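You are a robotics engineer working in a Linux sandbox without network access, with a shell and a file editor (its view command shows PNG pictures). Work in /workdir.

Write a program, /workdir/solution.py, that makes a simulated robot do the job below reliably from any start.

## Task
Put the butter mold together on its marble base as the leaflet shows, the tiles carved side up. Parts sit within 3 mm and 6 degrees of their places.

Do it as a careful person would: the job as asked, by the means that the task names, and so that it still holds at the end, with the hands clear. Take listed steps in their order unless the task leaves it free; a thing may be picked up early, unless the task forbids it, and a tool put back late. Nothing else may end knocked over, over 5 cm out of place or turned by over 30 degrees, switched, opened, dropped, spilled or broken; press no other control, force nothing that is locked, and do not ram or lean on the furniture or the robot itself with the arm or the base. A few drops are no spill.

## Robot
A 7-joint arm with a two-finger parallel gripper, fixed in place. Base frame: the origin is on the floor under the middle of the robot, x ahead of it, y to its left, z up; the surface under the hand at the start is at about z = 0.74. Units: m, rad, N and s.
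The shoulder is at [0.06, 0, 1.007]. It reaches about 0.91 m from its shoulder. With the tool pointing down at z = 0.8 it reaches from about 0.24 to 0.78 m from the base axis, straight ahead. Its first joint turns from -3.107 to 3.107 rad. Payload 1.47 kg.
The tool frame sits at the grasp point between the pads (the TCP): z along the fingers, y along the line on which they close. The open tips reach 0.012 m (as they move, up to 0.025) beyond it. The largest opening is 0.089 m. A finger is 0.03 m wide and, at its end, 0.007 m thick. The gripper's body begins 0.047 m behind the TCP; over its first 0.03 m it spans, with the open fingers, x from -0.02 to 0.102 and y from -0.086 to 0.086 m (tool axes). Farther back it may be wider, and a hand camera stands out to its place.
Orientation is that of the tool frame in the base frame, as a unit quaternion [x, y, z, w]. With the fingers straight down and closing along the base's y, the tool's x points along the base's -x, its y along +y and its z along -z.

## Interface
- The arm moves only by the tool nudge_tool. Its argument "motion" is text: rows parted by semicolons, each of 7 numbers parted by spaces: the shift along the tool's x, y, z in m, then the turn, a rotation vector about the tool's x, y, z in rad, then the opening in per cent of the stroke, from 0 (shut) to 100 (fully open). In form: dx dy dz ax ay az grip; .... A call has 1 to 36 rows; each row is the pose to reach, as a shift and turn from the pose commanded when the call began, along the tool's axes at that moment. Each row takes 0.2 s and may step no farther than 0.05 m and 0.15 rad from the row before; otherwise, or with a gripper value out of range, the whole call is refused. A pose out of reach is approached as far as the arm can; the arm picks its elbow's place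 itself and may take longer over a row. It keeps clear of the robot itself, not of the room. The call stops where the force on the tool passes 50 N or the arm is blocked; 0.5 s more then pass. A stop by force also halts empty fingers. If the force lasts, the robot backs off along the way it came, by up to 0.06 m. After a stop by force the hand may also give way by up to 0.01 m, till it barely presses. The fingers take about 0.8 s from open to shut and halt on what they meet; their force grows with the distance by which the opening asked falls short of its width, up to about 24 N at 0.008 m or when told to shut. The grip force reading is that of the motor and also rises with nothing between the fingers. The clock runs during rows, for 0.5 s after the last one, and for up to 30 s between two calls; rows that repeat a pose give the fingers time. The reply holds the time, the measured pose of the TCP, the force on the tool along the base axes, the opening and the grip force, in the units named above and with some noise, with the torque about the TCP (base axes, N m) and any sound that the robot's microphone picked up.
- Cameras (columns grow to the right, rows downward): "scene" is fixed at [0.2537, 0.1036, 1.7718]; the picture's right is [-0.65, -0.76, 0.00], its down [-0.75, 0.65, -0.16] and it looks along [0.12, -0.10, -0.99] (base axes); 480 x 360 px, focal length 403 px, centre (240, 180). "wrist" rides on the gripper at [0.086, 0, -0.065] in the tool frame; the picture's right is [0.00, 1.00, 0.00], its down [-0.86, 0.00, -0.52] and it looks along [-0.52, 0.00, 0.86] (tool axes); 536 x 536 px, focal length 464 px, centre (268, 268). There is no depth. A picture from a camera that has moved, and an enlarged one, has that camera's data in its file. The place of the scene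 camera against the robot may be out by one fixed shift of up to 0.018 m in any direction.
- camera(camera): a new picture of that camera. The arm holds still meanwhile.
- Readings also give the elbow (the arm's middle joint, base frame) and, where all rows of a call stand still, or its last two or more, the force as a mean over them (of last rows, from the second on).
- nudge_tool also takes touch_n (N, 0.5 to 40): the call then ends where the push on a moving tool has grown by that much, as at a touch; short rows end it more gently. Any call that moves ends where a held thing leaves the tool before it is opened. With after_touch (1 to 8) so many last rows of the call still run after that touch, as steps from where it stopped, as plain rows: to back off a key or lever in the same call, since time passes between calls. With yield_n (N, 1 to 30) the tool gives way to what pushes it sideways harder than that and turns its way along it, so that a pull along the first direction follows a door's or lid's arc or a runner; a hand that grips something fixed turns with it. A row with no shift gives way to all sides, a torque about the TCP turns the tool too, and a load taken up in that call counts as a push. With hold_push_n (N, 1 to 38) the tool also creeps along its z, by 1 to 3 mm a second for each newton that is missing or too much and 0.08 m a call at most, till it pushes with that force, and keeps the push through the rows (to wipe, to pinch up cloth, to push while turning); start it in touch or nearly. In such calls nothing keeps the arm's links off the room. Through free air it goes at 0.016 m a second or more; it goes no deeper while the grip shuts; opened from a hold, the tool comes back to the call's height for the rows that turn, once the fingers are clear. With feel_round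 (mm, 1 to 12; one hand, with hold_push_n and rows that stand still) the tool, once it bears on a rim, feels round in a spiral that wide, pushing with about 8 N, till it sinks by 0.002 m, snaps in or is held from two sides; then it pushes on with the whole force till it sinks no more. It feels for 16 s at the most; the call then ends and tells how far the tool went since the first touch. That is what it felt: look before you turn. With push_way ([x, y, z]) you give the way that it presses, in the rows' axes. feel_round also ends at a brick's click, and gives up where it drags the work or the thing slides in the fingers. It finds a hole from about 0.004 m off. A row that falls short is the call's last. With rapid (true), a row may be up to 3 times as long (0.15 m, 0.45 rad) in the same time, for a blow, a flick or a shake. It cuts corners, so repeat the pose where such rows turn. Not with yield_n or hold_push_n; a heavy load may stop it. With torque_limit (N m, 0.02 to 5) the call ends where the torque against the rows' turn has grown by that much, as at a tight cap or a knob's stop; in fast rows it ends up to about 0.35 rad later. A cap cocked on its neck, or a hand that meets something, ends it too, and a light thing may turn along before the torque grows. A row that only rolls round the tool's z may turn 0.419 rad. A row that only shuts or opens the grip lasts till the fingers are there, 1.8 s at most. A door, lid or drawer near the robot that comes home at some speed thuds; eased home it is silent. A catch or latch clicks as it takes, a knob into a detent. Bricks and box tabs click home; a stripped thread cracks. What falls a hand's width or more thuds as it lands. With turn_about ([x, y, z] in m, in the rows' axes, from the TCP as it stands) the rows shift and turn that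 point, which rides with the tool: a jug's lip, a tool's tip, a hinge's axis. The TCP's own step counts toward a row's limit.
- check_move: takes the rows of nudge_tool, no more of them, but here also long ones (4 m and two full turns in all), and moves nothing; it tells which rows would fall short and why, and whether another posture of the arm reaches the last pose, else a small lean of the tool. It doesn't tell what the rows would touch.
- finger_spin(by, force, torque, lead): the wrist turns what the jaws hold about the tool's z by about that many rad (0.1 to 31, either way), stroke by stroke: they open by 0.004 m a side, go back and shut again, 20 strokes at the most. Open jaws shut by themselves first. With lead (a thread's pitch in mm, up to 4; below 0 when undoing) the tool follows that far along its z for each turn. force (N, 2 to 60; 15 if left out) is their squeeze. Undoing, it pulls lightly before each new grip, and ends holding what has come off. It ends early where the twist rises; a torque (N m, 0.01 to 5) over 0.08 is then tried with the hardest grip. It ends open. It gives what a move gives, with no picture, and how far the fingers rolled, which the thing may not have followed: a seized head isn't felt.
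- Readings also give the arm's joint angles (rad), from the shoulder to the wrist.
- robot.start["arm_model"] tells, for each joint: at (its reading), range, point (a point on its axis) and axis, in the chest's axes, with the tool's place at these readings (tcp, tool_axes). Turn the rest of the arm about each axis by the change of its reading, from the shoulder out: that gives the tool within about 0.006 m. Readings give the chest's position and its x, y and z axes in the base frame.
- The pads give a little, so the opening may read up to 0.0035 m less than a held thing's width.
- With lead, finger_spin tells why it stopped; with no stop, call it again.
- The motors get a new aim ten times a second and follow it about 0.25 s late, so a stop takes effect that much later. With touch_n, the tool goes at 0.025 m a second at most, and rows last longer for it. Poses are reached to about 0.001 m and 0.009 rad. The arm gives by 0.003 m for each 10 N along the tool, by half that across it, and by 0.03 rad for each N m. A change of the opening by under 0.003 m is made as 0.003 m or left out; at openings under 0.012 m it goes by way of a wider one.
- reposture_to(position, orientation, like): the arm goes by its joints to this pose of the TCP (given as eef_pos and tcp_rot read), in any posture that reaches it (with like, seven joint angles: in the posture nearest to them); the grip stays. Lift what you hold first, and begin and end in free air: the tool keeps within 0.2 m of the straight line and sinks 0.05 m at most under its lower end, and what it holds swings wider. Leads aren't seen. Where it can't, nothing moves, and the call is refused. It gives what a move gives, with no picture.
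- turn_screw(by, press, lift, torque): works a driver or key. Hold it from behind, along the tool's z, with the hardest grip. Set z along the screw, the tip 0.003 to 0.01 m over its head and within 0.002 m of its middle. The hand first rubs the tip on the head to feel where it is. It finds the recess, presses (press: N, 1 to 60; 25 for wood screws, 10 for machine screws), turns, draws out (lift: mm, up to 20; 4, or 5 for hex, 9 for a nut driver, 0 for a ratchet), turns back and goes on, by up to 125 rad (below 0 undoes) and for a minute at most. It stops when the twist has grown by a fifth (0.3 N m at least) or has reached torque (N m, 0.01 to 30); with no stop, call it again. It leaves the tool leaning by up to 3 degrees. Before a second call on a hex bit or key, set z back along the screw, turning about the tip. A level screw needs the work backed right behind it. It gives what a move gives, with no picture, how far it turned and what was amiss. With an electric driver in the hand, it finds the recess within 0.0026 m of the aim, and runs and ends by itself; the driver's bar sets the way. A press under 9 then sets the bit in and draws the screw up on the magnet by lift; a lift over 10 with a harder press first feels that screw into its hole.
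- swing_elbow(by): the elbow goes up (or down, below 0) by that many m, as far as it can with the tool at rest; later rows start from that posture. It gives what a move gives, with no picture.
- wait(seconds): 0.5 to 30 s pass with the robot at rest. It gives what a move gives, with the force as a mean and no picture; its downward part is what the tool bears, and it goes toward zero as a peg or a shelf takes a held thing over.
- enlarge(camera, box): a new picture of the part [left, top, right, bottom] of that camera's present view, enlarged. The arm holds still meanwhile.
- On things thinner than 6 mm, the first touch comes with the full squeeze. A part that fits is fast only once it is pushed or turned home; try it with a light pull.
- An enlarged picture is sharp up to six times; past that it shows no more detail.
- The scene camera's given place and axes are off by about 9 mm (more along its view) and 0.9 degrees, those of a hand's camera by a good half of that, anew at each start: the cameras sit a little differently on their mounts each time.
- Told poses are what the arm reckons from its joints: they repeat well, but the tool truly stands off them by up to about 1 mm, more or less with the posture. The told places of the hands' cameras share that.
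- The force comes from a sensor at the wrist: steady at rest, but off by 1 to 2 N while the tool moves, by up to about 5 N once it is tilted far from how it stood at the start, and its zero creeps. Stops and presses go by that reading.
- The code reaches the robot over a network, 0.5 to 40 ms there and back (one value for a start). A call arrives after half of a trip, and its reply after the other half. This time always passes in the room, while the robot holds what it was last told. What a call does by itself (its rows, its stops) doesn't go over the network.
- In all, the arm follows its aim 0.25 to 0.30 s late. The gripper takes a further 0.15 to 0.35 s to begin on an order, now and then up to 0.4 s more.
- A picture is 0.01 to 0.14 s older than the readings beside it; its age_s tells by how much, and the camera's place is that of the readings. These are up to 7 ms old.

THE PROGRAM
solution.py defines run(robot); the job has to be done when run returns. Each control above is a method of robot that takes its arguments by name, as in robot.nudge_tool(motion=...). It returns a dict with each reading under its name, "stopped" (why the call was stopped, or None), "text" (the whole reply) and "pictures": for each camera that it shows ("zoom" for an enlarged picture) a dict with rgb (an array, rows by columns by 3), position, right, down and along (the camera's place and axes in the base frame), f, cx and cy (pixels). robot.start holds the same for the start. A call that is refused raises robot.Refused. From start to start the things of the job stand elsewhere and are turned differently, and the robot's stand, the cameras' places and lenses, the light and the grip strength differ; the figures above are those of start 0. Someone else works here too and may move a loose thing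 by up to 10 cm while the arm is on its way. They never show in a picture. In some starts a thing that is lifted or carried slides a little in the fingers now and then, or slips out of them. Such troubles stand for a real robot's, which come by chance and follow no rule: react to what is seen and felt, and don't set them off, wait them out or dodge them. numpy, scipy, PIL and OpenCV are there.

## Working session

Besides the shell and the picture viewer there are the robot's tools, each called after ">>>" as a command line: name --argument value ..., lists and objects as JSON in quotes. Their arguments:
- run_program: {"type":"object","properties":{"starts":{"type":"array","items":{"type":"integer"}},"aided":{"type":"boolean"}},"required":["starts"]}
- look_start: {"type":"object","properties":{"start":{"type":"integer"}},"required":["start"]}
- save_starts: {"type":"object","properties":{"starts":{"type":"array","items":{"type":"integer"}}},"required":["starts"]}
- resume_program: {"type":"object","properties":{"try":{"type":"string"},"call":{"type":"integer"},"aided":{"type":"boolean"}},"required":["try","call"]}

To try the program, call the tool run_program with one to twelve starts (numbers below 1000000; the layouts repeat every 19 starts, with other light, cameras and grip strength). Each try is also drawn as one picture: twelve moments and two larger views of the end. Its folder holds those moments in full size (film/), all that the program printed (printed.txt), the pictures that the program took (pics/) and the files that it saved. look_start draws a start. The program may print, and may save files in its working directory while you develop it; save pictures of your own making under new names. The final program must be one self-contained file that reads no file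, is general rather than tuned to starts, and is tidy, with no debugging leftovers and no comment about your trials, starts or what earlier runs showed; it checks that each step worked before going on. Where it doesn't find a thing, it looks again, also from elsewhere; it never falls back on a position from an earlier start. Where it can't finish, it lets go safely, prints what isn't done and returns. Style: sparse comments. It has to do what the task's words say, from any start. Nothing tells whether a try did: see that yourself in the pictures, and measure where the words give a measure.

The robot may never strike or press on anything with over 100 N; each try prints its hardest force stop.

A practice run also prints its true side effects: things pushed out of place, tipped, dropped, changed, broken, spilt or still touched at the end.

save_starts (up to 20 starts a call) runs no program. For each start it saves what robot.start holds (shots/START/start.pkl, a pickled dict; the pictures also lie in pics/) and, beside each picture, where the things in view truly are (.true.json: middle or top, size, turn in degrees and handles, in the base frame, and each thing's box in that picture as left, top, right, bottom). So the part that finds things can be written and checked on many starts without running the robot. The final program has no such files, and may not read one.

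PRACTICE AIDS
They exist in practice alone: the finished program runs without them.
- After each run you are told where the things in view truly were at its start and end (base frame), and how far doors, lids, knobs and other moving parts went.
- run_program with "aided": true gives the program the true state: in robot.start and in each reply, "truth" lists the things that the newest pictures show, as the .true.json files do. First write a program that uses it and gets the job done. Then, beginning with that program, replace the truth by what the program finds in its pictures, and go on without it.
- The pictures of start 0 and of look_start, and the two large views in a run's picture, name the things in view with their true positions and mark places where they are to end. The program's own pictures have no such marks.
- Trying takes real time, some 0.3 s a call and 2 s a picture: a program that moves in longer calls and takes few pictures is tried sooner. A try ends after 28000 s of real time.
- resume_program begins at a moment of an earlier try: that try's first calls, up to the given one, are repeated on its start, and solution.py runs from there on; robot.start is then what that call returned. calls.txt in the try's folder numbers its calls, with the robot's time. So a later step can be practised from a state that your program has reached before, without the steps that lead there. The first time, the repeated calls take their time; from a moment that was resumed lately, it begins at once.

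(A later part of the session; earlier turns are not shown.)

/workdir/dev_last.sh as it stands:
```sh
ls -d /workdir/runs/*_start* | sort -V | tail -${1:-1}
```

>>> run_program --starts '[3]'

```text
start 3: the program ran to its end; ended at 53 s after 130 calls; force stops 0; side effects: none; picture: runs/007_start3/film.png
truly, at the start (base frame, m): marble mold base middle [0.368, 0.403, 0.758], turned -41.0 degrees; carved tile middle [0.464, 0.48, 0.748], turned 73.0 degrees; carved tile middle [0.323, 0.68, 0.748], turned 53.0 degrees; carved tile middle [0.167, 0.385, 0.748], turned -56.0 degrees; grooved side middle [0.197, 0.608, 0.764], turned 70.0 degrees; grooved side middle [0.164, 0.458, 0.764], turned 138.0 degrees; end board middle [0.537, 0.268, 0.769], turned -48.0 degrees; end board middle [0.564, 0.238, 0.769], turned -48.0 degrees; thin divider middle [0.591, 0.209, 0.769], turned -48.0 degrees; thin divider middle [0.617, 0.179, 0.769], turned -48.0 degrees; pinned clamp middle [0.471, 0.077, 0.755], turned -138.0 degrees; pinned clamp middle [0.516, 0.147, 0.755], turned -106.0 degrees; triple presser middle [0.354, 0.239, 0.769], turned 138.0 degrees; thyme box middle [0.031, 0.746, 0.749], turned -140.0 degrees
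truly, at the end (base frame, m): marble mold base middle [0.368, 0.403, 0.758], turned -41.0 degrees; carved tile middle [0.464, 0.48, 0.748], turned 73.0 degrees; carved tile middle [0.323, 0.68, 0.748], turned 53.0 degrees; carved tile middle [0.167, 0.385, 0.748], turned -56.0 degrees; grooved side middle [0.197, 0.608, 0.764], turned 70.0 degrees; grooved side middle [0.164, 0.458, 0.764], turned 138.0 degrees; end board middle [0.537, 0.268, 0.769], turned -48.0 degrees; end board middle [0.564, 0.238, 0.769], turned -48.0 degrees; thin divider middle [0.591, 0.209, 0.769], turned -48.0 degrees; thin divider middle [0.617, 0.179, 0.769], turned -48.0 degrees; pinned clamp middle [0.471, 0.077, 0.755], turned -138.0 degrees; pinned clamp middle [0.516, 0.147, 0.755], turned -106.0 degrees; triple presser middle [0.354, 0.239, 0.769], turned 138.0 degrees; slotted holder middle [0.604, 0.194, 0.748], turned -48.0 degrees
```

```bash
cd $(bash /workdir/dev_last.sh); python3 - <<'E'
import pickle,numpy as np
from scipy.spatial.transform import Rotation as Rot
np.set_printoptions(precision=1,suppress=True,linewidth=200)
L=pickle.load(open('log.pkl','rb'))
a=np.arctan2(0.517,0.856)
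C=np.array([[0,-np.cos(a),-np.sin(a)],[1,0,0],[0,-np.sin(a),np.cos(a)]])
for tag,p,R,r,c in L:
    Rc=np.stack([c['right'],c['down'],c['along']],1)@C.T
    U,_,V=np.linalg.svd(Rc);Rc=U@V
    print(tag[:4].ljust(4),(np.array(r['eef_pos'])-p)*1000,1000*Rot.from_matrix(Rc@R.T).as_rotvec(),1000*Rc.T@(c['position']-r['eef_pos']),(np.array(r['joint angles'])*1000).round().astype(int))
E
```

```text
go   [ 0.5  0.1 -0.4] [-1.5  2.  -1. ] [ 86.5   0.8 -65.2] [  745    30  -747  2283    26   840 -1518]
z    [ 0.5 -0.  -0.2] [-1.6  1.6  0.3] [ 86.5   0.7 -65.2] [  744    30  -747  2285    26   838 -1520]
z    [ 0.4 -0.1 -1.2] [-1.2  2.   0.5] [ 86.8   0.6 -65.3] [  744    33  -745  2285    28   836 -1522]
z    [ 0.4 -0.1 -0.8] [-1.1  1.7  0.6] [ 86.9   0.6 -65.3] [  744    31  -745  2285    28   836 -1522]
z    [ 0.4 -0.1 -0.5] [-1.1  1.7  0.6] [ 86.9   0.7 -65.3] [  744    31  -745  2285    28   836 -1522]
z    [ 0.4 -0.1 -0.2] [-1.1  1.7  0.6] [ 86.9   0.7 -65.3] [  744    31  -745  2285    28   834 -1522]
z    [ 0.3 -0.1 -0.8] [-1.6  1.8  0.1] [ 86.5   0.6 -65.2] [  744    35  -745  2286    31   833 -1524]
z    [ 0.3 -0.1 -0.4] [-1.5  1.6  0.2] [ 86.6   0.6 -65.1] [  744    35  -745  2286    31   833 -1524]
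z    [ 0.3 -0.1 -0.1] [-1.5  1.6  0.2] [ 86.6   0.6 -65.1] [  744    35  -745  2286    31   833 -1524]
z    [ 0.5 -0.  -0.8] [-1.7  1.8  0.4] [ 86.2   0.6 -65.1] [  744    37  -745  2288    33   829 -1525]
z    [ 0.5 -0.  -0.4] [-1.6  1.7  0.5] [ 86.4   0.6 -65. ] [  744    37  -745  2288    33   829 -1525]
z    [ 0.5 -0.  -0.1] [-1.6  1.6  0.5] [ 86.4   0.6 -65. ] [  744    37  -745  2288    33   829 -1525]
z    [ 0.4  0.  -0.9] [-1.3  1.5 -0.1] [ 86.5   0.7 -65.1] [  742    40  -745  2288    35   826 -1527]
z    [ 0.4  0.  -0.6] [-1.4  1.5  0.1] [ 86.5   0.6 -65.1] [  742    38  -745  2288    35   826 -1527]
z    [ 0.4  0.  -0.3] [-1.4  1.5  0.1] [ 86.5   0.6 -65.1] [  742    38  -745  2288    35   826 -1527]
z    [ 0.4  0.  -0. ] [-1.4  1.5  0.1] [ 86.5   0.6 -65.1] [  742    38  -745  2288    35   826 -1527]
z    [ 0.3  0.1 -0.5] [-1.3  1.7  0.1] [ 86.3   0.9 -64.9] [  742    42  -745  2290    38   824 -1529]
z    [ 0.3  0.1 -0.2] [-1.2  1.7  0.2] [ 86.3   0.9 -64.9] [  742    42  -745  2290    38   824 -1529]
z    [ 0.3 -0.   0.1] [-1.3  1.7  0.2] [ 86.4   0.9 -64.9] [  742    42  -745  2290    37   824 -1529]
z    [ 0.3  0.  -0.7] [-1.3  1.6  0.2] [ 86.6   0.9 -65.1] [  742    44  -745  2292    40   820 -1531]
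z    [ 0.3  0.  -0.4] [-1.4  1.7  0.4] [ 86.6   0.8 -65.1] [  742    44  -745  2292    40   820 -1531]
z    [ 0.3  0.  -0.1] [-1.4  1.7  0.4] [ 86.6   0.8 -65.1] [  742    44  -745  2292    40   820 -1531]
z    [0.3 0.  0.2] [-1.4  1.7  0.4] [ 86.6   0.8 -65.1] [  742    44  -745  2292    40   820 -1531]
z    [ 0.4 -0.  -0.7] [-1.4  1.5 -0. ] [ 86.4   0.7 -65.2] [  740    47  -744  2292    42   817 -1532]
z    [ 0.4 -0.  -0.3] [-1.4  1.4 -0.1] [ 86.4   0.7 -65.1] [  740    47  -744  2292    42   819 -1532]
yaw  [ 0.3 -0.1 -0.6] [-1.6  1.8 -2.9] [ 86.4   0.8 -65. ] [  738    54  -744  2295    49   810 -1538]
yaw  [ 0.7  0.9 -0.5] [-1.2  1.7  3.3] [ 86.6   0.9 -64.9] [  740    56  -742  2293    51   810 -1545]
yaw  [ 0.7  0.8 -0.5] [-1.3  1.6 -0.2] [ 86.6   0.9 -64.9] [  740    56  -742  2293    51   810 -1545]
yaw  [ 0.7  0.8 -0.5] [-1.2  1.6 -3.2] [ 86.6   0.9 -65. ] [  740    56  -742  2293    51   810 -1545]
yaw  [ 0.7  0.8 -0.5] [-1.4  1.6  2.4] [ 86.6   0.7 -65. ] [  738    56  -740  2293    51   810 -1553]
yaw  [ 0.7  0.8 -0.4] [-1.4  1.6 -0.8] [ 86.6   0.8 -64.9] [  738    56  -740  2293    51   810 -1553]
yaw  [ 0.7  0.8 -0.5] [-1.5  1.6 -3.7] [ 86.6   0.7 -65. ] [  738    56  -740  2293    51   810 -1553]
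yaw  [ 0.7  0.8 -0.4] [-1.2  1.6  2.2] [ 86.4   0.7 -65. ] [  738    56  -740  2293    51   810 -1562]
yaw  [ 0.7  0.8 -0.4] [-1.2  1.6 -0.8] [ 86.4   0.7 -65. ] [  738    56  -740  2293    51   810 -1562]
yaw  [ 0.7  0.8 -0.4] [-1.2  1.6 -3.7] [ 86.4   0.7 -65. ] [  738    56  -740  2293    51   810 -1562]
yaw  [ 0.7  0.8 -0.4] [-1.6  1.7  1.9] [ 86.6   0.9 -65.1] [  738    56  -740  2293    51   810 -1571]
yaw  [ 0.7  0.8 -0.4] [-1.6  1.7 -1.5] [ 86.6   1.  -65.1] [  738    56  -740  2293    51   810 -1571]
y    [ 0.7  0.5 -0.4] [-1.4  1.5  2.8] [ 86.4   0.9 -64.9] [  738    56  -740  2293    51   810 -1539]
y    [ 0.7  0.2 -0.4] [-1.3  1.5  3.2] [ 86.4   1.  -64.9] [  738    56  -740  2293    51   810 -1539]
y    [ 0.8 -0.1 -0.4] [-1.4  1.5  3.3] [ 86.4   0.9 -64.9] [  738    56  -740  2293    51   810 -1539]
y    [ 0.4  1.2 -0.2] [-1.5  1.4  3.8] [ 86.2   0.7 -64.9] [  738    52  -738  2295    49   810 -1536]
y    [ 0.4  0.7 -0.2] [-1.6  1.4  3.6] [ 86.3   0.7 -64.9] [  738    52  -738  2295    49   810 -1536]
y    [ 0.4  0.4 -0.2] [-1.6  1.3  3.6] [ 86.3   0.7 -64.9] [  738    52  -738  2295    49   810 -1536]
y    [ 0.6  0.8 -0.3] [-1.   1.8  3.4] [ 86.6   0.8 -65.2] [  740    54  -737  2293    51   810 -1534]
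y    [ 0.6  0.4 -0.3] [-1.   1.6  3.3] [ 86.6   0.8 -65.2] [  740    54  -737  2293    51   810 -1534]
y    [ 0.6  0.1 -0.3] [-1.   1.5  3.4] [ 86.6   0.8 -65.2] [  740    54  -737  2293    51   810 -1534]
y    [ 0.6 -0.2 -0.3] [-1.   1.6  3.3] [ 86.6   0.8 -65.2] [  740    54  -737  2293    51   810 -1534]
y    [ 0.5  1.1 -0.3] [-1.4  1.5  3.7] [ 86.2   0.4 -65. ] [  742    52  -735  2295    47   810 -1531]
y    [ 0.5  0.6 -0.3] [-1.4  1.6  3.5] [ 86.3   0.4 -64.9] [  742    52  -735  2295    49   810 -1531]
away [0.3 0.5 0. ] [-0.8 -3.8 -2. ] [ 86.6   0.7 -64.7] [  745     3  -726  2243     3   894 -1459]
back [ 0.9  0.4 -0.1] [ 0.3 -1.7  0.3] [ 86.8   0.5 -65.1] [  724    51  -728  2297    49   806 -1536]
away [ 0.4  0.5 -0.8] [-1.9  1.   2.4] [ 86.2   0.8 -65.2] [  737   -30  -712  2272   -28   894 -1428]
back [ 0.6 -0.4 -0.4] [-0.2  0.1 -2.4] [ 86.6   0.7 -64.9] [  716    52  -721  2297    49   806 -1536]
away [ 0.2 -0.2 -0.2] [-1.6 -0.5 -4. ] [ 86.4   0.9 -64.9] [  719   -58  -710  2295   -51   890 -1503]
back [ 0.3  0.1 -0.3] [-0.7 -1.7 -1. ] [ 86.2   0.6 -65.1] [  710    49  -712  2299    44   805 -1532]
away [-0.1  1.1 -0.5] [-0.4 -3.1 -1.1] [ 86.1   0.8 -65.1] [  702   -47  -714  2288   -40   888 -1477]
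back [ 0.4 -0.  -0.6] [-0.9 -0.6 -1.1] [ 86.4   0.6 -65.2] [  702    49  -705  2299    44   806 -1532]
away [ 0.6  0.4 -0.5] [-1.  -3.8 -0. ] [ 86.6   0.4 -65.2] [  689    -7  -710  2253    -5   890 -1475]
back [ 0.5 -0.3 -0.4] [ 3.4  1.2 -2.4] [ 86.4   0.7 -64.7] [  689    52  -695  2295    51   808 -1538]
touc [ 0.2 -0.3 -0.7] [ 3.6  1.2 -2.1] [ 86.6   0.7 -64.9] [  686    65  -693  2302    63   794 -1546]
touc [ 0.3  0.4 -0.8] [ 3.8  0.8 -2.2] [ 86.5   0.6 -65.1] [  684    75  -689  2307    75   778 -1555]
touc [ 0.2  0.  -0.6] [ 3.2  2.2 -2.8] [ 86.6   0.6 -64.9] [  682    87  -688  2311    86   766 -1564]
touc [ 0.2  0.1 -0.6] [ 3.2  0.6 -2.3] [ 86.5   0.8 -65.1] [  679    99  -684  2316    98   750 -1573]
touc [ 0.3  0.2 -0.5] [ 4.   1.3 -2.1] [ 86.4   0.8 -64.7] [  675   113  -679  2320   113   738 -1583]
touc [ 0.   0.3 -0.3] [ 3.3  0.4 -2.1] [ 86.6   0.8 -65.2] [  672   124  -675  2325   124   724 -1590]
```

```bash
mkdir -p /workdir/src; cd /workdir; cat > src/expbase.py <<'E'
import numpy as np, time, os, pickle
from scipy.spatial.transform import Rotation as Rot
np.set_printoptions(precision=2,suppress=True,linewidth=200)
SH=np.array([0.06,0.0])
def wrap(a): return (a+np.pi)%(2*np.pi)-np.pi
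def down(yaw):
    c,s=np.cos(yaw),np.sin(yaw)
    return np.array([[c,s,0],[s,-c,0],[0,0,-1.]])
def yaw_of(R): return np.arctan2(R[1,0]+R[0,1],R[0,0]-R[1,1])
def az(p): return np.arctan2(p[1]-SH[1],p[0]-SH[0])
class A:
    def __init__(s,robot):
        s.robot=robot; s.r=robot.start; s.p=np.array(s.r['eef_pos']); s.R=Rot.from_quat(s.r['tcp_rot']).as_matrix(); s.g=100; s.log=[]
    def rows(s,path,**kw):
        while path:
            part,path=path[:36],path[36:]
            t=';'.join('%.6f %.6f %.6f %.6f %.6f %.6f %.1f'%(*(s.R.T@(p-s.p)),*Rot.from_matrix(s.R.T@R).as_rotvec(),s.g) for p,R in part)
            s.r=s.robot.nudge_tool(motion=t,**kw); s.p,s.R=part[-1]
            if s.r['stopped']: print('stopped',s.r['stopped']); s.p=np.array(s.r['eef_pos']); s.R=Rot.from_quat(s.r['tcp_rot']).as_matrix(); break
        return s.r
    def go(s,p,R,**kw):
        p=np.array(p,float)
        y0=yaw_of(s.R); y1=yaw_of(R)
        q7=s.r['joint angles'][6]
        f0=wrap(y0-az(s.p)+q7)-q7; f1=wrap(y1-az(p))
        ya,yb=az(s.p)+f0,az(p)+f1
        ta=Rot.from_matrix(down(y0).T@s.R).as_rotvec(); tb=Rot.from_matrix(down(y1).T@R).as_rotvec()
        n=int(max(np.linalg.norm(p-s.p)/0.04,(abs(yb-ya)+np.linalg.norm(tb-ta))/0.14))+1
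        return s.rows([(s.p+(p-s.p)*u,down(ya+(yb-ya)*u)@Rot.from_rotvec(ta+(tb-ta)*u).as_matrix()) for u in np.arange(1,n+1)/n],**kw)
    def pic(s,tag,box=None):
        c=(s.robot.camera(camera='wrist')['pictures']['wrist'] if box is None else s.robot.enlarge(camera='wrist',box=box)['pictures']['zoom'])
        s.log.append((tag,c,{k:v for k,v in s.r.items() if k not in('pictures','text')}))
        return c
    def look(s,c,yaw,dist,pitch=0):
        R=down(yaw)@Rot.from_rotvec([0,pitch,0]).as_matrix()
        p=np.array(c)-R@(np.array([-0.517,0,0.856])*dist+np.array([0.086,0,-0.065]))
        if np.linalg.norm(p-s.p)>0.15: s.go([*s.p[:2],max(s.p[2],0.88)],s.R); s.go([*p[:2],max(p[2],0.88)],R)
        return s.go(p,R)
E
cat src/expbase.py > solution.py; cat >> solution.py <<'E'
def run(robot):
    a=A(robot)
    B=[0.373,-0.017,0.758]
    for yaw,d,pt in [(2.7,.3,0),(1.7,.3,0),(0.7,.26,0),(-0.5,.3,0),(-1.5,.32,0),(-2.6,.25,0),(-2.6,.3,0.5),(1.5,.3,0.5),(0,.25,-0.25)]:
        a.look(B,yaw,d,pt); a.pic('base')
    for name,c,d,z in [('recess',B,.2,0),('pins',[0.381,-0.109,0.765],.2,1),('tile',[0.54,0.10,0.75],.19,1),('side',[0.33,0.24,0.77],.27,0),('sideend',[0.41,0.247,0.775],.2,1),('holder',[0.45,-0.26,0.77],.3,0),('boards',[0.45,-0.24,0.775],.21,0),('clamp',[0.55,-0.08,0.755],.2,1),('presser',[0.32,-0.29,0.775],.23,0)]:
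        for ph,pt in ((2.6,0),(1.0,-0.2),(-0.6,0),(-2.2,0.3)):
            a.look(c,az(c)+ph,d,pt); a.pic(name)
            if z: a.pic(name+'z',[134,134,402,402])
    a.go([0.45,0.2,0.9],down(2.))
    for g in (100,70,50,30,15,6,0):
        a.g=g; a.go(a.p,a.R); a.pic('finger')
    pickle.dump(a.log,open('log.pkl','wb'))
E
```

```text
(no output)
```

>>> run_program --starts '[4]'

```text
start 4: the program ran to its end; ended at 219 s after 139 calls; force stops 0; side effects: none; picture: runs/008_start4/film.png
truly, at the start (base frame, m): marble mold base middle [0.373, -0.017, 0.758], turned -85.0 degrees; carved tile middle [0.235, 0.102, 0.748], turned -53.0 degrees; carved tile middle [0.267, 0.005, 0.748], turned -91.0 degrees; carved tile middle [0.538, 0.099, 0.748], turned 107.0 degrees; grooved side middle [0.548, 0.335, 0.764], turned 37.0 degrees; grooved side middle [0.33, 0.24, 0.764], turned -175.0 degrees; end board middle [0.45, -0.18, 0.769], turned -90.0 degrees; end board middle [0.45, -0.22, 0.769], turned -90.0 degrees; thin divider middle [0.45, -0.26, 0.769], turned -90.0 degrees; thin divider middle [0.45, -0.3, 0.769], turned -90.0 degrees; pinned clamp middle [0.548, -0.082, 0.755], turned 9.0 degrees; pinned clamp middle [0.549, -0.392, 0.755], turned -162.0 degrees; triple presser middle [0.323, -0.289, 0.769], turned 139.0 degrees; slotted holder middle [0.45, -0.28, 0.748], turned -90.0 degrees
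truly, at the end (base frame, m): marble mold base middle [0.373, -0.017, 0.758], turned -85.0 degrees; carved tile middle [0.235, 0.102, 0.748], turned -53.0 degrees; carved tile middle [0.267, 0.005, 0.748], turned -91.0 degrees; carved tile middle [0.538, 0.099, 0.748], turned 107.0 degrees; grooved side middle [0.548, 0.335, 0.764], turned 37.0 degrees; grooved side middle [0.33, 0.24, 0.764], turned -175.0 degrees; end board middle [0.45, -0.18, 0.769], turned -90.0 degrees; end board middle [0.45, -0.22, 0.769], turned -90.0 degrees; thin divider middle [0.45, -0.26, 0.769], turned -90.0 degrees; thin divider middle [0.45, -0.3, 0.769], turned -90.0 degrees; pinned clamp middle [0.548, -0.082, 0.755], turned 9.0 degrees; pinned clamp middle [0.549, -0.392, 0.755], turned -162.0 degrees; triple presser middle [0.323, -0.289, 0.769], turned 139.0 degrees; thyme box middle [0.399, 0.505, 0.749], turned 175.0 degrees; leaflet middle [0.745, -0.072, 0.873], turned -98.0 degrees
truly, parts that move: red mailer right lid wing turns from 90 (shut) to 0 (open) degrees: 0 at the start, 0 to 0 on the way, 0 at the end
```

```bash
cd $(bash /workdir/dev_last.sh); pwd; python3 - <<'E'
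import pickle,numpy as np
from PIL import Image
L=pickle.load(open('log.pkl','rb'))
def sheet(idx,out,cols=3):
    im=[L[i][1]['rgb'] for i in idx]
    Image.fromarray(np.vstack([np.hstack(im[i:i+cols]) for i in range(0,len(im),cols)])).save(out)
tags=[l[0] for l in L]
print({t:[i for i,x in enumerate(tags) if x==t] for t in dict.fromkeys(tags)})
g=lambda t,k:[i for i,x in enumerate(tags) if x==t][k]
sheet([g('pinsz',1),g('recess',1),g('sideendz',1),g('boards',0),g('clampz',1),g('presser',1)],'/workdir/v/a.png')
sheet([g('finger',k) for k in (0,2,4)],'/workdir/v/b.png')
E
```

```text
/workdir/runs/008_start4
{'base': [0, 1, 2, 3, 4, 5, 6, 7, 8], 'recess': [9, 10, 11, 12], 'pins': [13, 15, 17, 19], 'pinsz': [14, 16, 18, 20], 'tile': [21, 23, 25, 27], 'tilez': [22, 24, 26, 28], 'side': [29, 30, 31, 32], 'sideend': [33, 35, 37, 39], 'sideendz': [34, 36, 38, 40], 'holder': [41, 42, 43, 44], 'boards': [45, 46, 47, 48], 'clamp': [49, 51, 53, 55], 'clampz': [50, 52, 54, 56], 'presser': [57, 58, 59, 60], 'finger': [61, 62, 63, 64, 65, 66, 67]}
```

View /workdir/v/a.png

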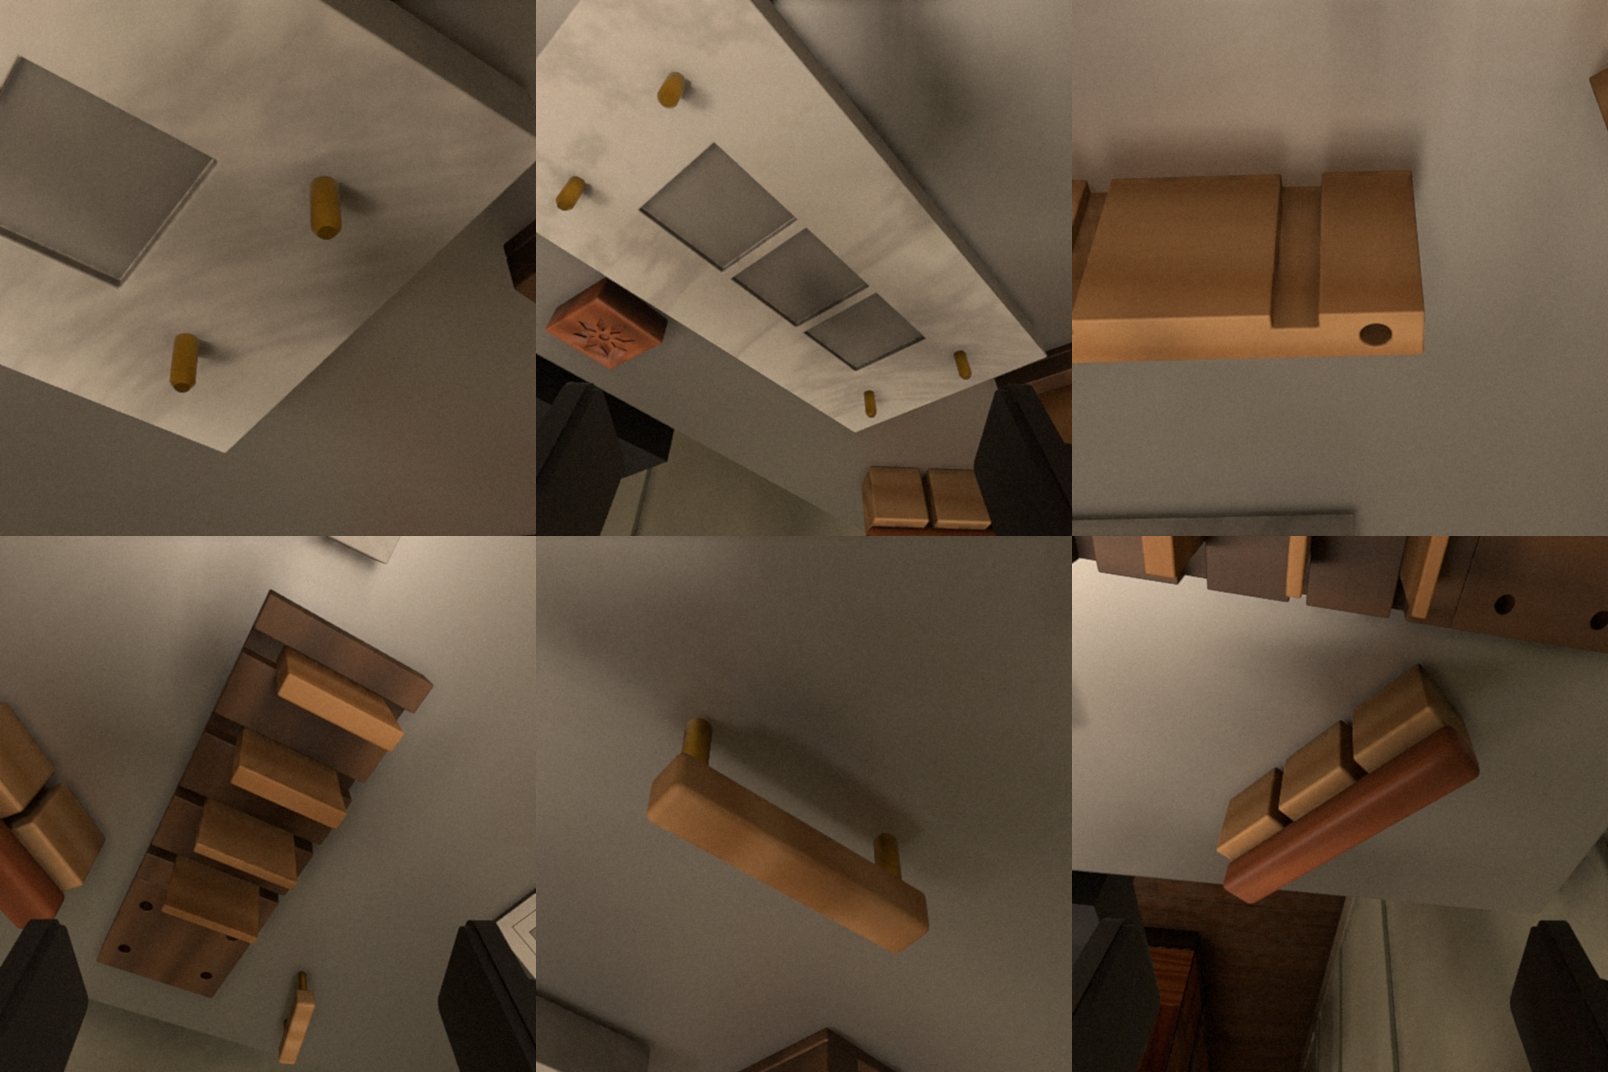

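View /workdir/v/b.png

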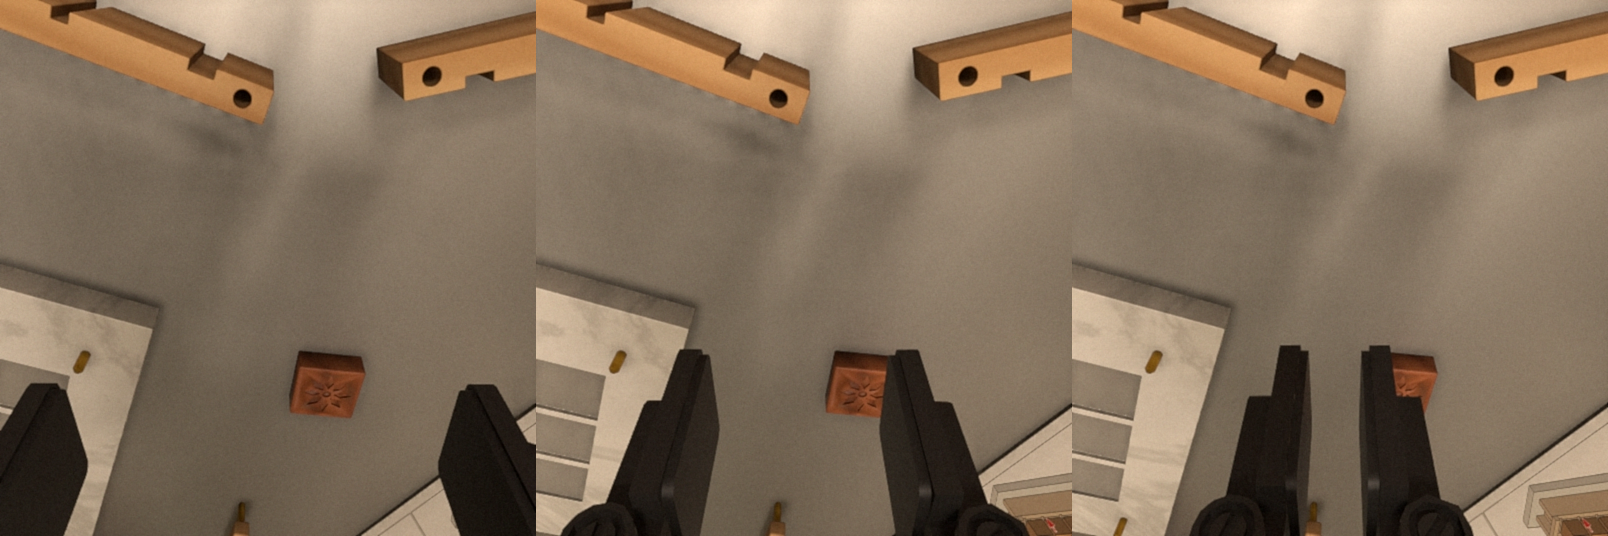

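```bash
cd /workdir; cat > src/10_geom.py <<'E'
"""Assembles the butter mold: model-based vision with the wrist camera, guarded insertions."""
import cv2
import numpy as np
from scipy.spatial.transform import Rotation

MM = 0.001
X, Y, Z = np.eye(3)


# ---------------------------------------------------------------- geometry

def wrap(a):
    return (a + np.pi) % (2 * np.pi) - np.pi


def rot(v):
    return cv2.Rodrigues(np.asarray(v, float))[0]


def rotvec(R):
    return Rotation.from_matrix(R).as_rotvec()


def pose(p=(0, 0, 0), R=None):
    T = np.eye(4)
    T[:3, 3] = p
    if R is not None:
        T[:3, :3] = R
    return T


def upright(x, y, z, yaw=0.0):
    return pose((x, y, z), rot(Z * yaw))


def inv(T):
    return pose(-T[:3, :3].T @ T[:3, 3], T[:3, :3].T)


def apply(T, points):
    return np.asarray(points) @ T[:3, :3].T + T[:3, 3]


def twist(v):
    return pose(v[:3], rot(v[3:6]))


def untwist(T):
    return np.r_[T[:3, 3], rotvec(T[:3, :3])]


def shifted(T, d):
    return pose(T[:3, 3] + d, T[:3, :3])


def unit(v):
    return v / np.maximum(np.linalg.norm(v, axis=-1, keepdims=True), 1e-12)


def heading(T):
    return np.arctan2(T[1, 0], T[0, 0])


class Shape:
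    """A rigid body, given in mm, as solid boxes and as points along the edges that show in a picture."""

    def __init__(self, step=1.7):
        self.step, self._rows, self._boxes = step, [], []

    def edge(self, a, b, n1, n2, radius=0.0, kind=0, margin=0.8):
        a, b = np.array(a, float), np.array(b, float)
        length = np.linalg.norm(b - a)
        along = (b - a) / length
        count = max(1, int(length / self.step + 0.371))
        for s in margin + (length - 2 * margin) * (np.arange(count) + 0.5) / count:
            self._rows.append(np.r_[(a + s * along) * MM, along, n1, n2, radius * MM, kind])

    def solid(self, lo, hi):
        self._boxes.append(np.array([lo, hi], float) * MM)

    def box(self, lo, hi, radius=0.0):
        self.solid(np.array(lo) + 0.3 * radius, np.array(hi) - 0.3 * radius)
        ends = np.array([np.array(lo) + radius, np.array(hi) - radius], float)
        for k in range(3):
            i, j = (k + 1) % 3, (k + 2) % 3
            for si in (0, 1):
                for sj in (0, 1):
                    a, b = ends.copy()
                    a[i] = b[i] = ends[si, i]
                    a[j] = b[j] = ends[sj, j]
                    self.edge(a, b, np.eye(3)[i] * (2 * si - 1), np.eye(3)[j] * (2 * sj - 1), radius, int(radius > 0))

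    def prism(self, outline, z0, z1):
        """Edges of an upright prism whose outline runs anticlockwise."""
        pts = np.c_[outline, np.zeros(len(outline))]
        normals = [np.cross(unit(b - a), Z) for a, b in zip(pts, np.roll(pts, -1, 0))]
        for i, (a, b) in enumerate(zip(pts, np.roll(pts, -1, 0))):
            self.edge(a + z1 * Z, b + z1 * Z, normals[i], Z)
            self.edge(a + z0 * Z, b + z0 * Z, normals[i], -Z)
            if np.cross(normals[i - 1], normals[i])[2] > 0:
                self.edge(a + z0 * Z, a + z1 * Z, normals[i - 1], normals[i])

    def rim(self, outline, z, normal=Z):
        pts = np.c_[outline, np.full(len(outline), z)]
        for a, b in zip(pts, np.roll(pts, -1, 0)):
            self.edge(a, b, normal, normal)

    def hole(self, x, y, z, radius, normal=Z):
        for a in np.arange(16) * np.pi / 8:
            c, s = np.cos(a), np.sin(a)
            self._rows.append(np.r_[np.array([x + radius * c, y + radius * s, z]) * MM, -s, c, 0, normal, normal, 0, 0])

    def pin(self, x, y, z0, z1, radius):
        self.solid((x - 0.7 * radius, y - 0.7 * radius, z0), (x + 0.7 * radius, y + 0.7 * radius, z1))
        for side in (1, -1):
            self.edge((x, y, z0), (x, y, z1), X, X, side * radius, 2)

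    def done(self):
        rows = np.array(self._rows)
        self.points, self.along, self.n1, self.n2 = (rows[:, i:i + 3] for i in (0, 3, 6, 9))
        self.radius, self.kind = rows[:, 12], rows[:, 13]
        self.boxes = np.array(self._boxes)
        self.lo, self.hi = self.boxes[:, 0].min(0), self.boxes[:, 1].max(0)
        return self

    def contour(self, eye):
        """Edge points and their directions as seen from a point in the body's own frame."""
        ray = unit(eye - self.points)
        f1, f2 = (ray * self.n1).sum(1), (ray * self.n2).sum(1)
        out = unit(np.cross(self.along, ray))
        out *= np.where((self.kind == 1) & ((out * (self.n1 + self.n2)).sum(1) < 0), -1, 1)[:, None]
        keep = np.select([self.kind == 0, self.kind == 1], [np.maximum(f1, f2) > 0.05, f1 * f2 < 0], True)
        keep &= np.abs((ray * self.along).sum(1)) < 0.97
        return (self.points + out * self.radius[:, None])[keep], self.along[keep]

    def hides(self, eye, points, grow=0.0):
        """Which of the points lie behind this body, all in the body's own frame."""
        d = points - eye
        d = np.where(np.abs(d) < 1e-9, 1e-9, d)[:, None]
        t0, t1 = (self.boxes[:, 0] - grow - eye) / d, (self.boxes[:, 1] + grow - eye) / d
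        near, far = np.minimum(t0, t1).max(2), np.maximum(t0, t1).min(2)
        return ((near < far) & (far > 0) & (near < 1 - 4 * max(grow, 0) / np.linalg.norm(d, axis=2))).any(1)


def rectangle(x, y, hx, hy):
    return [(x - hx, y - hy), (x + hx, y - hy), (x + hx, y + hy), (x - hx, y + hy)]

E
cat > dev_meas.py <<'E'
import sys,pickle,numpy as np,cv2
exec(open('/workdir/src/10_geom.py').read())
from scipy.optimize import least_squares
from PIL import Image
np.set_printoptions(precision=2,suppress=True,linewidth=200)
def camT(c):
    R=np.stack([c['right'],c['down'],c['along']],1);U,_,V=np.linalg.svd(R)
    return pose(c['position'],U@V)
def proj(c,P): return P[:,:2]/P[:,2:]*c['f']+[c['cx']-.5,c['cy']-.5]
def match(c,uv,nrm,L,sig):
    if 'im' not in c: c['im']=cv2.GaussianBlur(c['rgb'].astype(np.float32),(0,0),0.7)
    k=np.arange(-L,L+.01,.5); tg=np.c_[-nrm[:,1],nrm[:,0]]
    pr=0
    for s in(-1.5,0,1.5):
        q=(uv[:,None]+nrm[:,None]*k[None,:,None]+s*tg[:,None]).astype(np.float32)
        pr=pr+cv2.remap(c['im'],q[...,0],q[...,1],cv2.INTER_LINEAR,borderMode=cv2.BORDER_REPLICATE)/3
    g=np.linalg.norm(pr[:,2:]-pr[:,:-2],axis=2)/(pr[:,1:-1].mean(2)+20); k=k[1:-1]
    pk=(g[:,1:-1]>=g[:,2:])&(g[:,1:-1]>g[:,:-2])&(g[:,1:-1]>.03)
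    sc=pk*np.minimum(g[:,1:-1],.2)*np.exp(-k[1:-1]**2/2/sig**2)
    j=sc.argmax(1)+1;i=np.arange(len(j))
    a,b,cc=g[i,j-1],g[i,j],g[i,j+1]
    off=k[j]+.25*(a-cc)/np.minimum(a-2*b+cc,-1e-9)
    return off,sc.max(1)>0.003
def vis(shape,T,c):
    eye=inv(T)[:3,3]; P,D=shape.contour(eye)
    ok=~shape.hides(eye,P,-0.00015)
    Pc=apply(T,P); uv=proj(c,Pc); t=unit(proj(c,apply(T,P+D*1e-4))-uv)
    ok&=(Pc[:,2]>.02)&(uv>4).all(1)&(uv<531).all(1)
    if c['f']<500: ok&=~((uv[:,1]>370)&((uv[:,0]<100)|(uv[:,0]>430)))
    return ok,uv,np.c_[-t[:,1],t[:,0]]
def draw(c,shape,T,s=2):
    ok,uv,_=vis(shape,T,c); im=cv2.resize(c['rgb'],None,fx=s,fy=s,interpolation=cv2.INTER_CUBIC)
    im=np.clip(im*1.5,0,255).astype(np.uint8)
    for p in uv[ok]: cv2.circle(im,tuple(int(v) for v in (((p+.5)*s-.5)*16).round()),14,(0,255,255),-1,cv2.LINE_AA,4)
    return im
def bundle(make,P0,free,views,Ts,sched=((14,8),(10,5),(6,3),(4,2),(3,1.5),(3,1.2)),prior=None):
    """Ts: object pose in each camera; free per view 6 dof (with an optional prior), shared dimensions"""
    P=dict(P0); Ts=list(Ts); T00=list(Ts)
    for it,(L,sig) in enumerate(sched):
        fr=free if it>0 else []
        sh=make(P); shs=[make({**P,k:P[k]+1e-3}) for k in fr]
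        H=np.zeros((len(fr)+6*len(views),)*2); b=np.zeros(len(H)); allr=[]
        for v,(c,T) in enumerate(zip(views,Ts)):
            z=c['f']/464
            ok,uv,n=vis(sh,T,c); off,good=match(c,uv[ok],n[ok],np.ceil(L*z**.7),sig*z**.7)
            idx=np.flatnonzero(ok)[good]; off=off[good]; n=n[idx]
            eye=inv(T)[:3,3]; Pp=sh.contour(eye)[0][idx]
            J=np.zeros((len(idx),len(H)))
            for j,s2 in enumerate(shs):
                J[:,j]=((proj(c,apply(T,s2.contour(eye)[0][idx]))-uv[idx])*n).sum(1)/1e-3
            for j in range(6):
                J[:,len(fr)+6*v+j]=((proj(c,apply(T@twist(np.eye(6)[j]*1e-6),Pp))-uv[idx])*n).sum(1)/1e-6
            w=1/(1+(off/(sig*.3*z**.7))**2)
            H+=J.T@(J*w[:,None]); b+=J.T@(w*off); allr.append(off)
            if prior is not None:
                sl=slice(len(fr)+6*v,len(fr)+6*v+6); W=np.diag(4/np.array(prior)**2)
                H[sl,sl]+=W; b[sl]+=W@untwist(inv(T)@T00[v])
        H[np.arange(len(fr)),np.arange(len(fr))]+=3
        x=np.linalg.solve(H+1e-6*np.eye(len(H)),b)
        for j,k in enumerate(fr): P[k]+=x[j]
        Ts=[T@twist(x[len(fr)+6*v:][:6]) for v,T in enumerate(Ts)]
    print({k:round(float(v),2) for k,v in P.items()},'med res',np.array([np.median(abs(r)) for r in allr]))
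    return P,Ts
def mk_base(p):
    s=Shape(); h=p['h']
    s.box((-p['L'],-p['W'],-h),(p['L'],p['W'],0))
    for i in(-1,0,1): s.rim(rectangle(i*p['pitch'],0,p['rx'],p['ry']),0)
    for i in(-1,1):
        for j in(-1,1): s.pin(i*p['px'],j*p['py'],0.5,10,p['pr'])
    return s.done()
E
cat > /tmp/m1.py <<'E'
exec(open('/workdir/dev_meas.py').read())
L=pickle.load(open('/workdir/runs/008_start4/log.pkl','rb'))
V=[l for l in L if l[0] in('base','recess')]
views=[l[1] for l in V]
B=upright(0.373,-0.017,0.762,np.radians(-85))
P0=dict(L=120,W=60,h=22,pitch=49,rx=22,ry=22,px=91,py=28,pr=3)
Ts=[inv(camT(c))@B for c in views]
P,Ts=bundle(mk_base,P0,[k for k in P0 if k!='L'],views,Ts,sched=((20,12),(16,9),(10,6),(10,5),(6,3),(6,3),(4,2),(4,2),(3,1.5),(3,1.2),(3,1.2)))
for c,T in zip(views,Ts): print(untwist(camT(c)@T)*1000)
pickle.dump((P,Ts),open('/tmp/base.pkl','wb'))
Image.fromarray(np.hstack([draw(views[i],mk_base(P),Ts[i],1.5) for i in (2,10)])).save('/workdir/v/a.png')
E
python3 /tmp/m1.py
```

```text
{'L': 120.0, 'W': 60.05, 'h': 18.7, 'pitch': 47.02, 'rx': 21.0, 'ry': 21.0, 'px': 89.0, 'py': 27.48, 'pr': 2.71} med res [0.12 0.12 0.12 0.15 0.34 0.34 0.17 0.16 0.13 0.12 0.14 0.28 0.16]
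[  376.34   -18.64   761.62     6.03    -2.38 -1487.4 ]
[  372.5    -20.26   761.6      2.49    -3.52 -1487.08]
[  369.35   -18.06   761.82    -0.96    -2.96 -1485.32]
[  369.59   -13.38   761.56    -6.4     -0.62 -1485.93]
[  373.49   -13.87   762.39     3.02     5.29 -1486.6 ]
[  374.48   -14.9    761.9     36.98   -34.38 -1486.82]
[  376.52   -14.77   759.53    -4.79     5.68 -1487.62]
[  371.95   -19.22   759.95     0.92     0.91 -1488.25]
[  369.26   -15.09   763.13    -3.36    -2.97 -1486.21]
[  376.17   -19.27   761.68     4.91    -1.09 -1487.53]
[  369.92   -18.89   762.52     0.64    -3.13 -1484.82]
[  371.93   -15.35   761.08   -37.54    31.55 -1487.36]
[  376.26   -13.34   760.64    -3.92     1.79 -1488.5 ]
```

View /workdir/v/a.png

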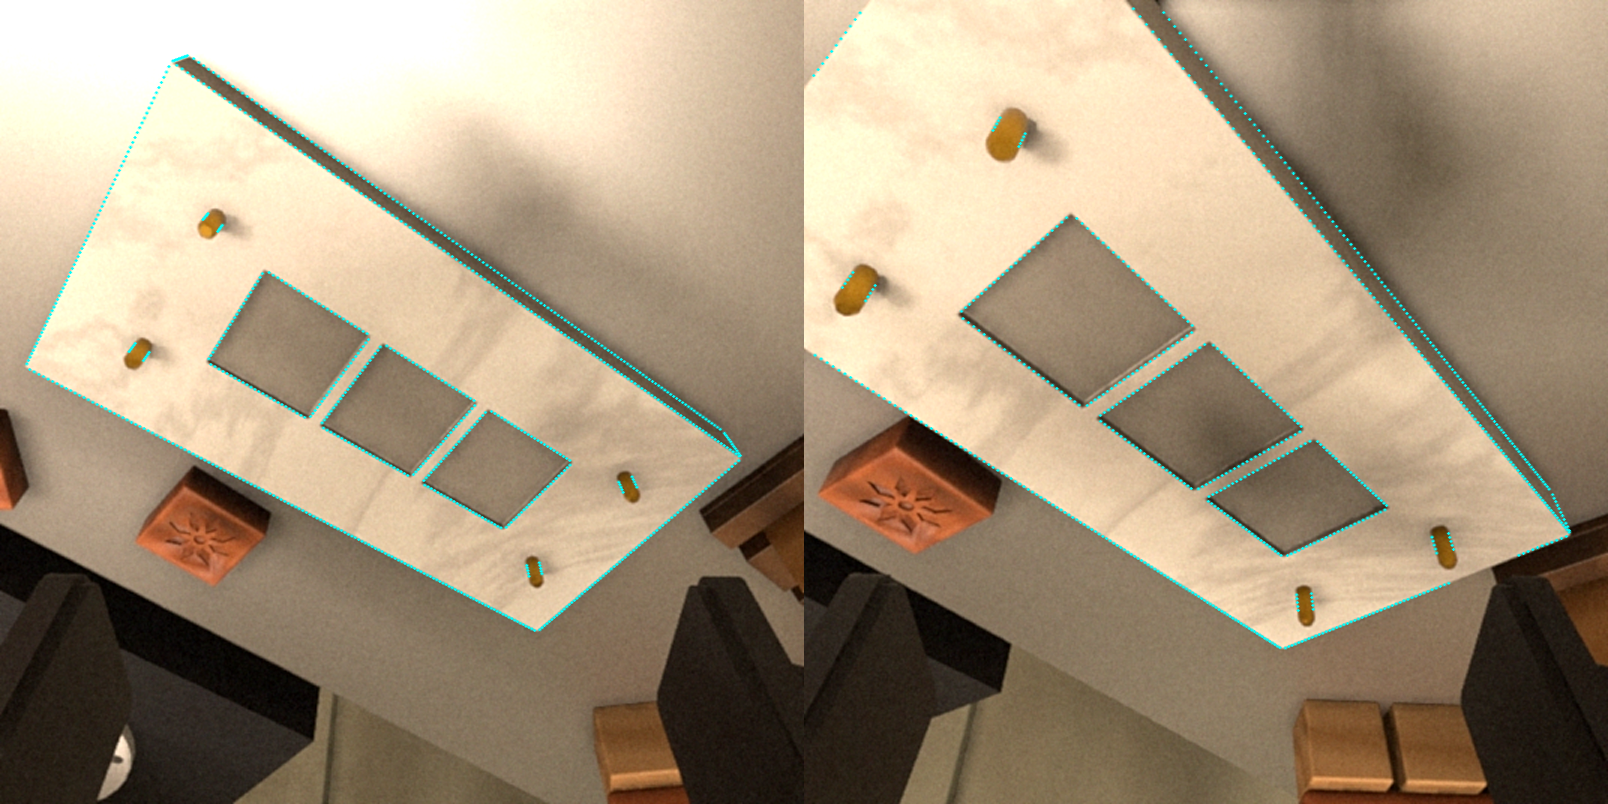

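```bash
cd /workdir; cat > /tmp/m1.py <<'E'
exec(open('/workdir/dev_meas.py').read())
L=pickle.load(open('/workdir/runs/008_start4/log.pkl','rb'))
V=[l for l in L if l[0] in('base','recess')]
views=[l[1] for l in V]
P,Ts=pickle.load(open('/tmp/base.pkl','rb'))
def he(Ts,cams,use):
    def f(x):
        B=upright(*x[:4]); E=twist(x[4:]); out=[]
        for i in use:
            M=cams[i]@E@Ts[i]
            out.append(np.r_[(M[:3,3]-B[:3,3])*1000,rotvec(M[:3,:3]@B[:3,:3].T)*300])
        return np.concatenate(out)
    r=least_squares(f,np.r_[.373,-.017,.76,-1.48,np.zeros(6)]); return r.x,r.fun.reshape(-1,6)
cams=[camT(c) for c in views]
x,res=he(Ts,cams,[0,1,2,3,6,7,8,9,10,12])
P['h']=20
Ts=[inv(c@twist(x[4:]))@upright(*x[:4]) for c in cams]
P,Ts=bundle(mk_base,P,[k for k in P if k!='L'],views,Ts,sched=((4,2),(4,2),(3,1.5),(3,1.2),(3,1.2)))
x,res=he(Ts,cams,range(13)); print(x*1000); print(np.c_[res[:,:3],res[:,3:]/.3]); print(res.std(0))
a=np.arctan2(0.5169,0.856)
C=pose((0.0865,0,-0.065),np.array([[0,-np.cos(a),-np.sin(a)],[1,0,0],[0,-np.sin(a),np.cos(a)]]))
cams2=[pose(l[2]['eef_pos'],(c@inv(C))[:3,:3])@C for l,c in zip(V,cams)]
x2,res=he(Ts,cams2,range(13)); print(x2*1000); print(np.c_[res[:,:3],res[:,3:]/.3]); print(res.std(0))
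for c,c2 in zip(cams,cams2): print((c-c2)[:3,3]*1000,end=' ')
pickle.dump(x,open('/tmp/he.pkl','wb'))
E
python3 /tmp/m1.py
```

```text
{'L': 120.0, 'W': 60.03, 'h': 18.57, 'pitch': 47.01, 'rx': 20.99, 'ry': 20.98, 'px': 89.05, 'py': 27.51, 'pr': 2.7} med res [0.11 0.12 0.12 0.14 0.2  0.13 0.18 0.17 0.15 0.12 0.13 0.09 0.16]
[  373.     -16.     761.83 -1483.17     1.21    -3.59    -2.22    -0.35    -1.49    -4.79]
[[-0.1  -0.15 -0.06 -0.65 -4.11 -0.79]
 [-0.26 -0.03 -0.09 -1.2  -0.15 -0.55]
 [ 0.09 -0.03  0.1   0.31  1.52  1.08]
 [-0.13 -0.08 -0.09 -1.48  2.05  0.62]
 [-0.19 -0.25  0.01 -2.56 -0.23  1.05]
 [ 0.06 -0.08 -0.16 -1.57 -3.01  0.46]
 [ 0.02  0.08 -0.22 -1.1   5.6   0.29]
 [-0.02  0.29  0.23  0.98  2.12 -0.38]
 [ 0.32  0.05  0.38  0.17  0.48 -0.65]
 [ 0.22 -0.15 -0.03 -0.59 -1.95 -1.  ]
 [ 0.09 -0.09 -0.02  0.79  1.3   0.83]
 [-0.12  0.24 -0.2  -1.45  2.3   0.03]
 [ 0.02  0.21  0.15 -2.97  1.31 -1.  ]]
[0.16 0.16 0.17 0.35 0.73 0.22]
[  373.29   -16.61   761.91 -1483.61     1.35    -3.45    -2.15    -0.35    -1.74    -4.4 ]
[[ 0.14 -0.02 -0.24 -0.66 -4.1  -0.8 ]
 [-0.05  0.03 -0.16 -1.2  -0.14 -0.57]
 [ 0.11  0.07  0.19  0.32  1.52  1.06]
 [-0.14  0.01 -0.21 -1.47  2.05  0.61]
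 [-0.31 -0.26 -0.06 -2.56 -0.24  1.04]
 [-0.02 -0.07 -0.03 -1.59 -3.02  0.45]
 [-0.1  -0.06 -0.13 -1.3   5.48  0.34]
 [ 0.03  0.04  0.42  1.    2.34 -0.33]
 [ 0.12 -0.04  0.32  0.07  0.48 -0.65]
 [ 0.14 -0.21 -0.   -0.59 -1.94 -1.01]
 [-0.05  0.2   0.11  0.74  1.23  0.82]
 [-0.1   0.17 -0.28 -1.44  2.29  0.02]
 [ 0.22  0.14  0.08 -3.07  1.19 -0.99]]
[0.14 0.13 0.21 0.35 0.73 0.22]
[-0.37  0.47  0.1 ] [-0.41  0.4  -0.01] [-0.38  0.35 -0.16] [-0.46  0.53  0.05] [-0.24  0.77 -0.01] [-0.12  0.74 -0.21] [-0.08  0.88 -0.24] [-0.28  0.71 -0.35] [-0.24  0.62  0.03] [-0.03  0.66 -0.11] [-0.16  0.14 -0.18] [-0.49  0.69  0.  ] [-0.47  0.86 -0.06] 
```

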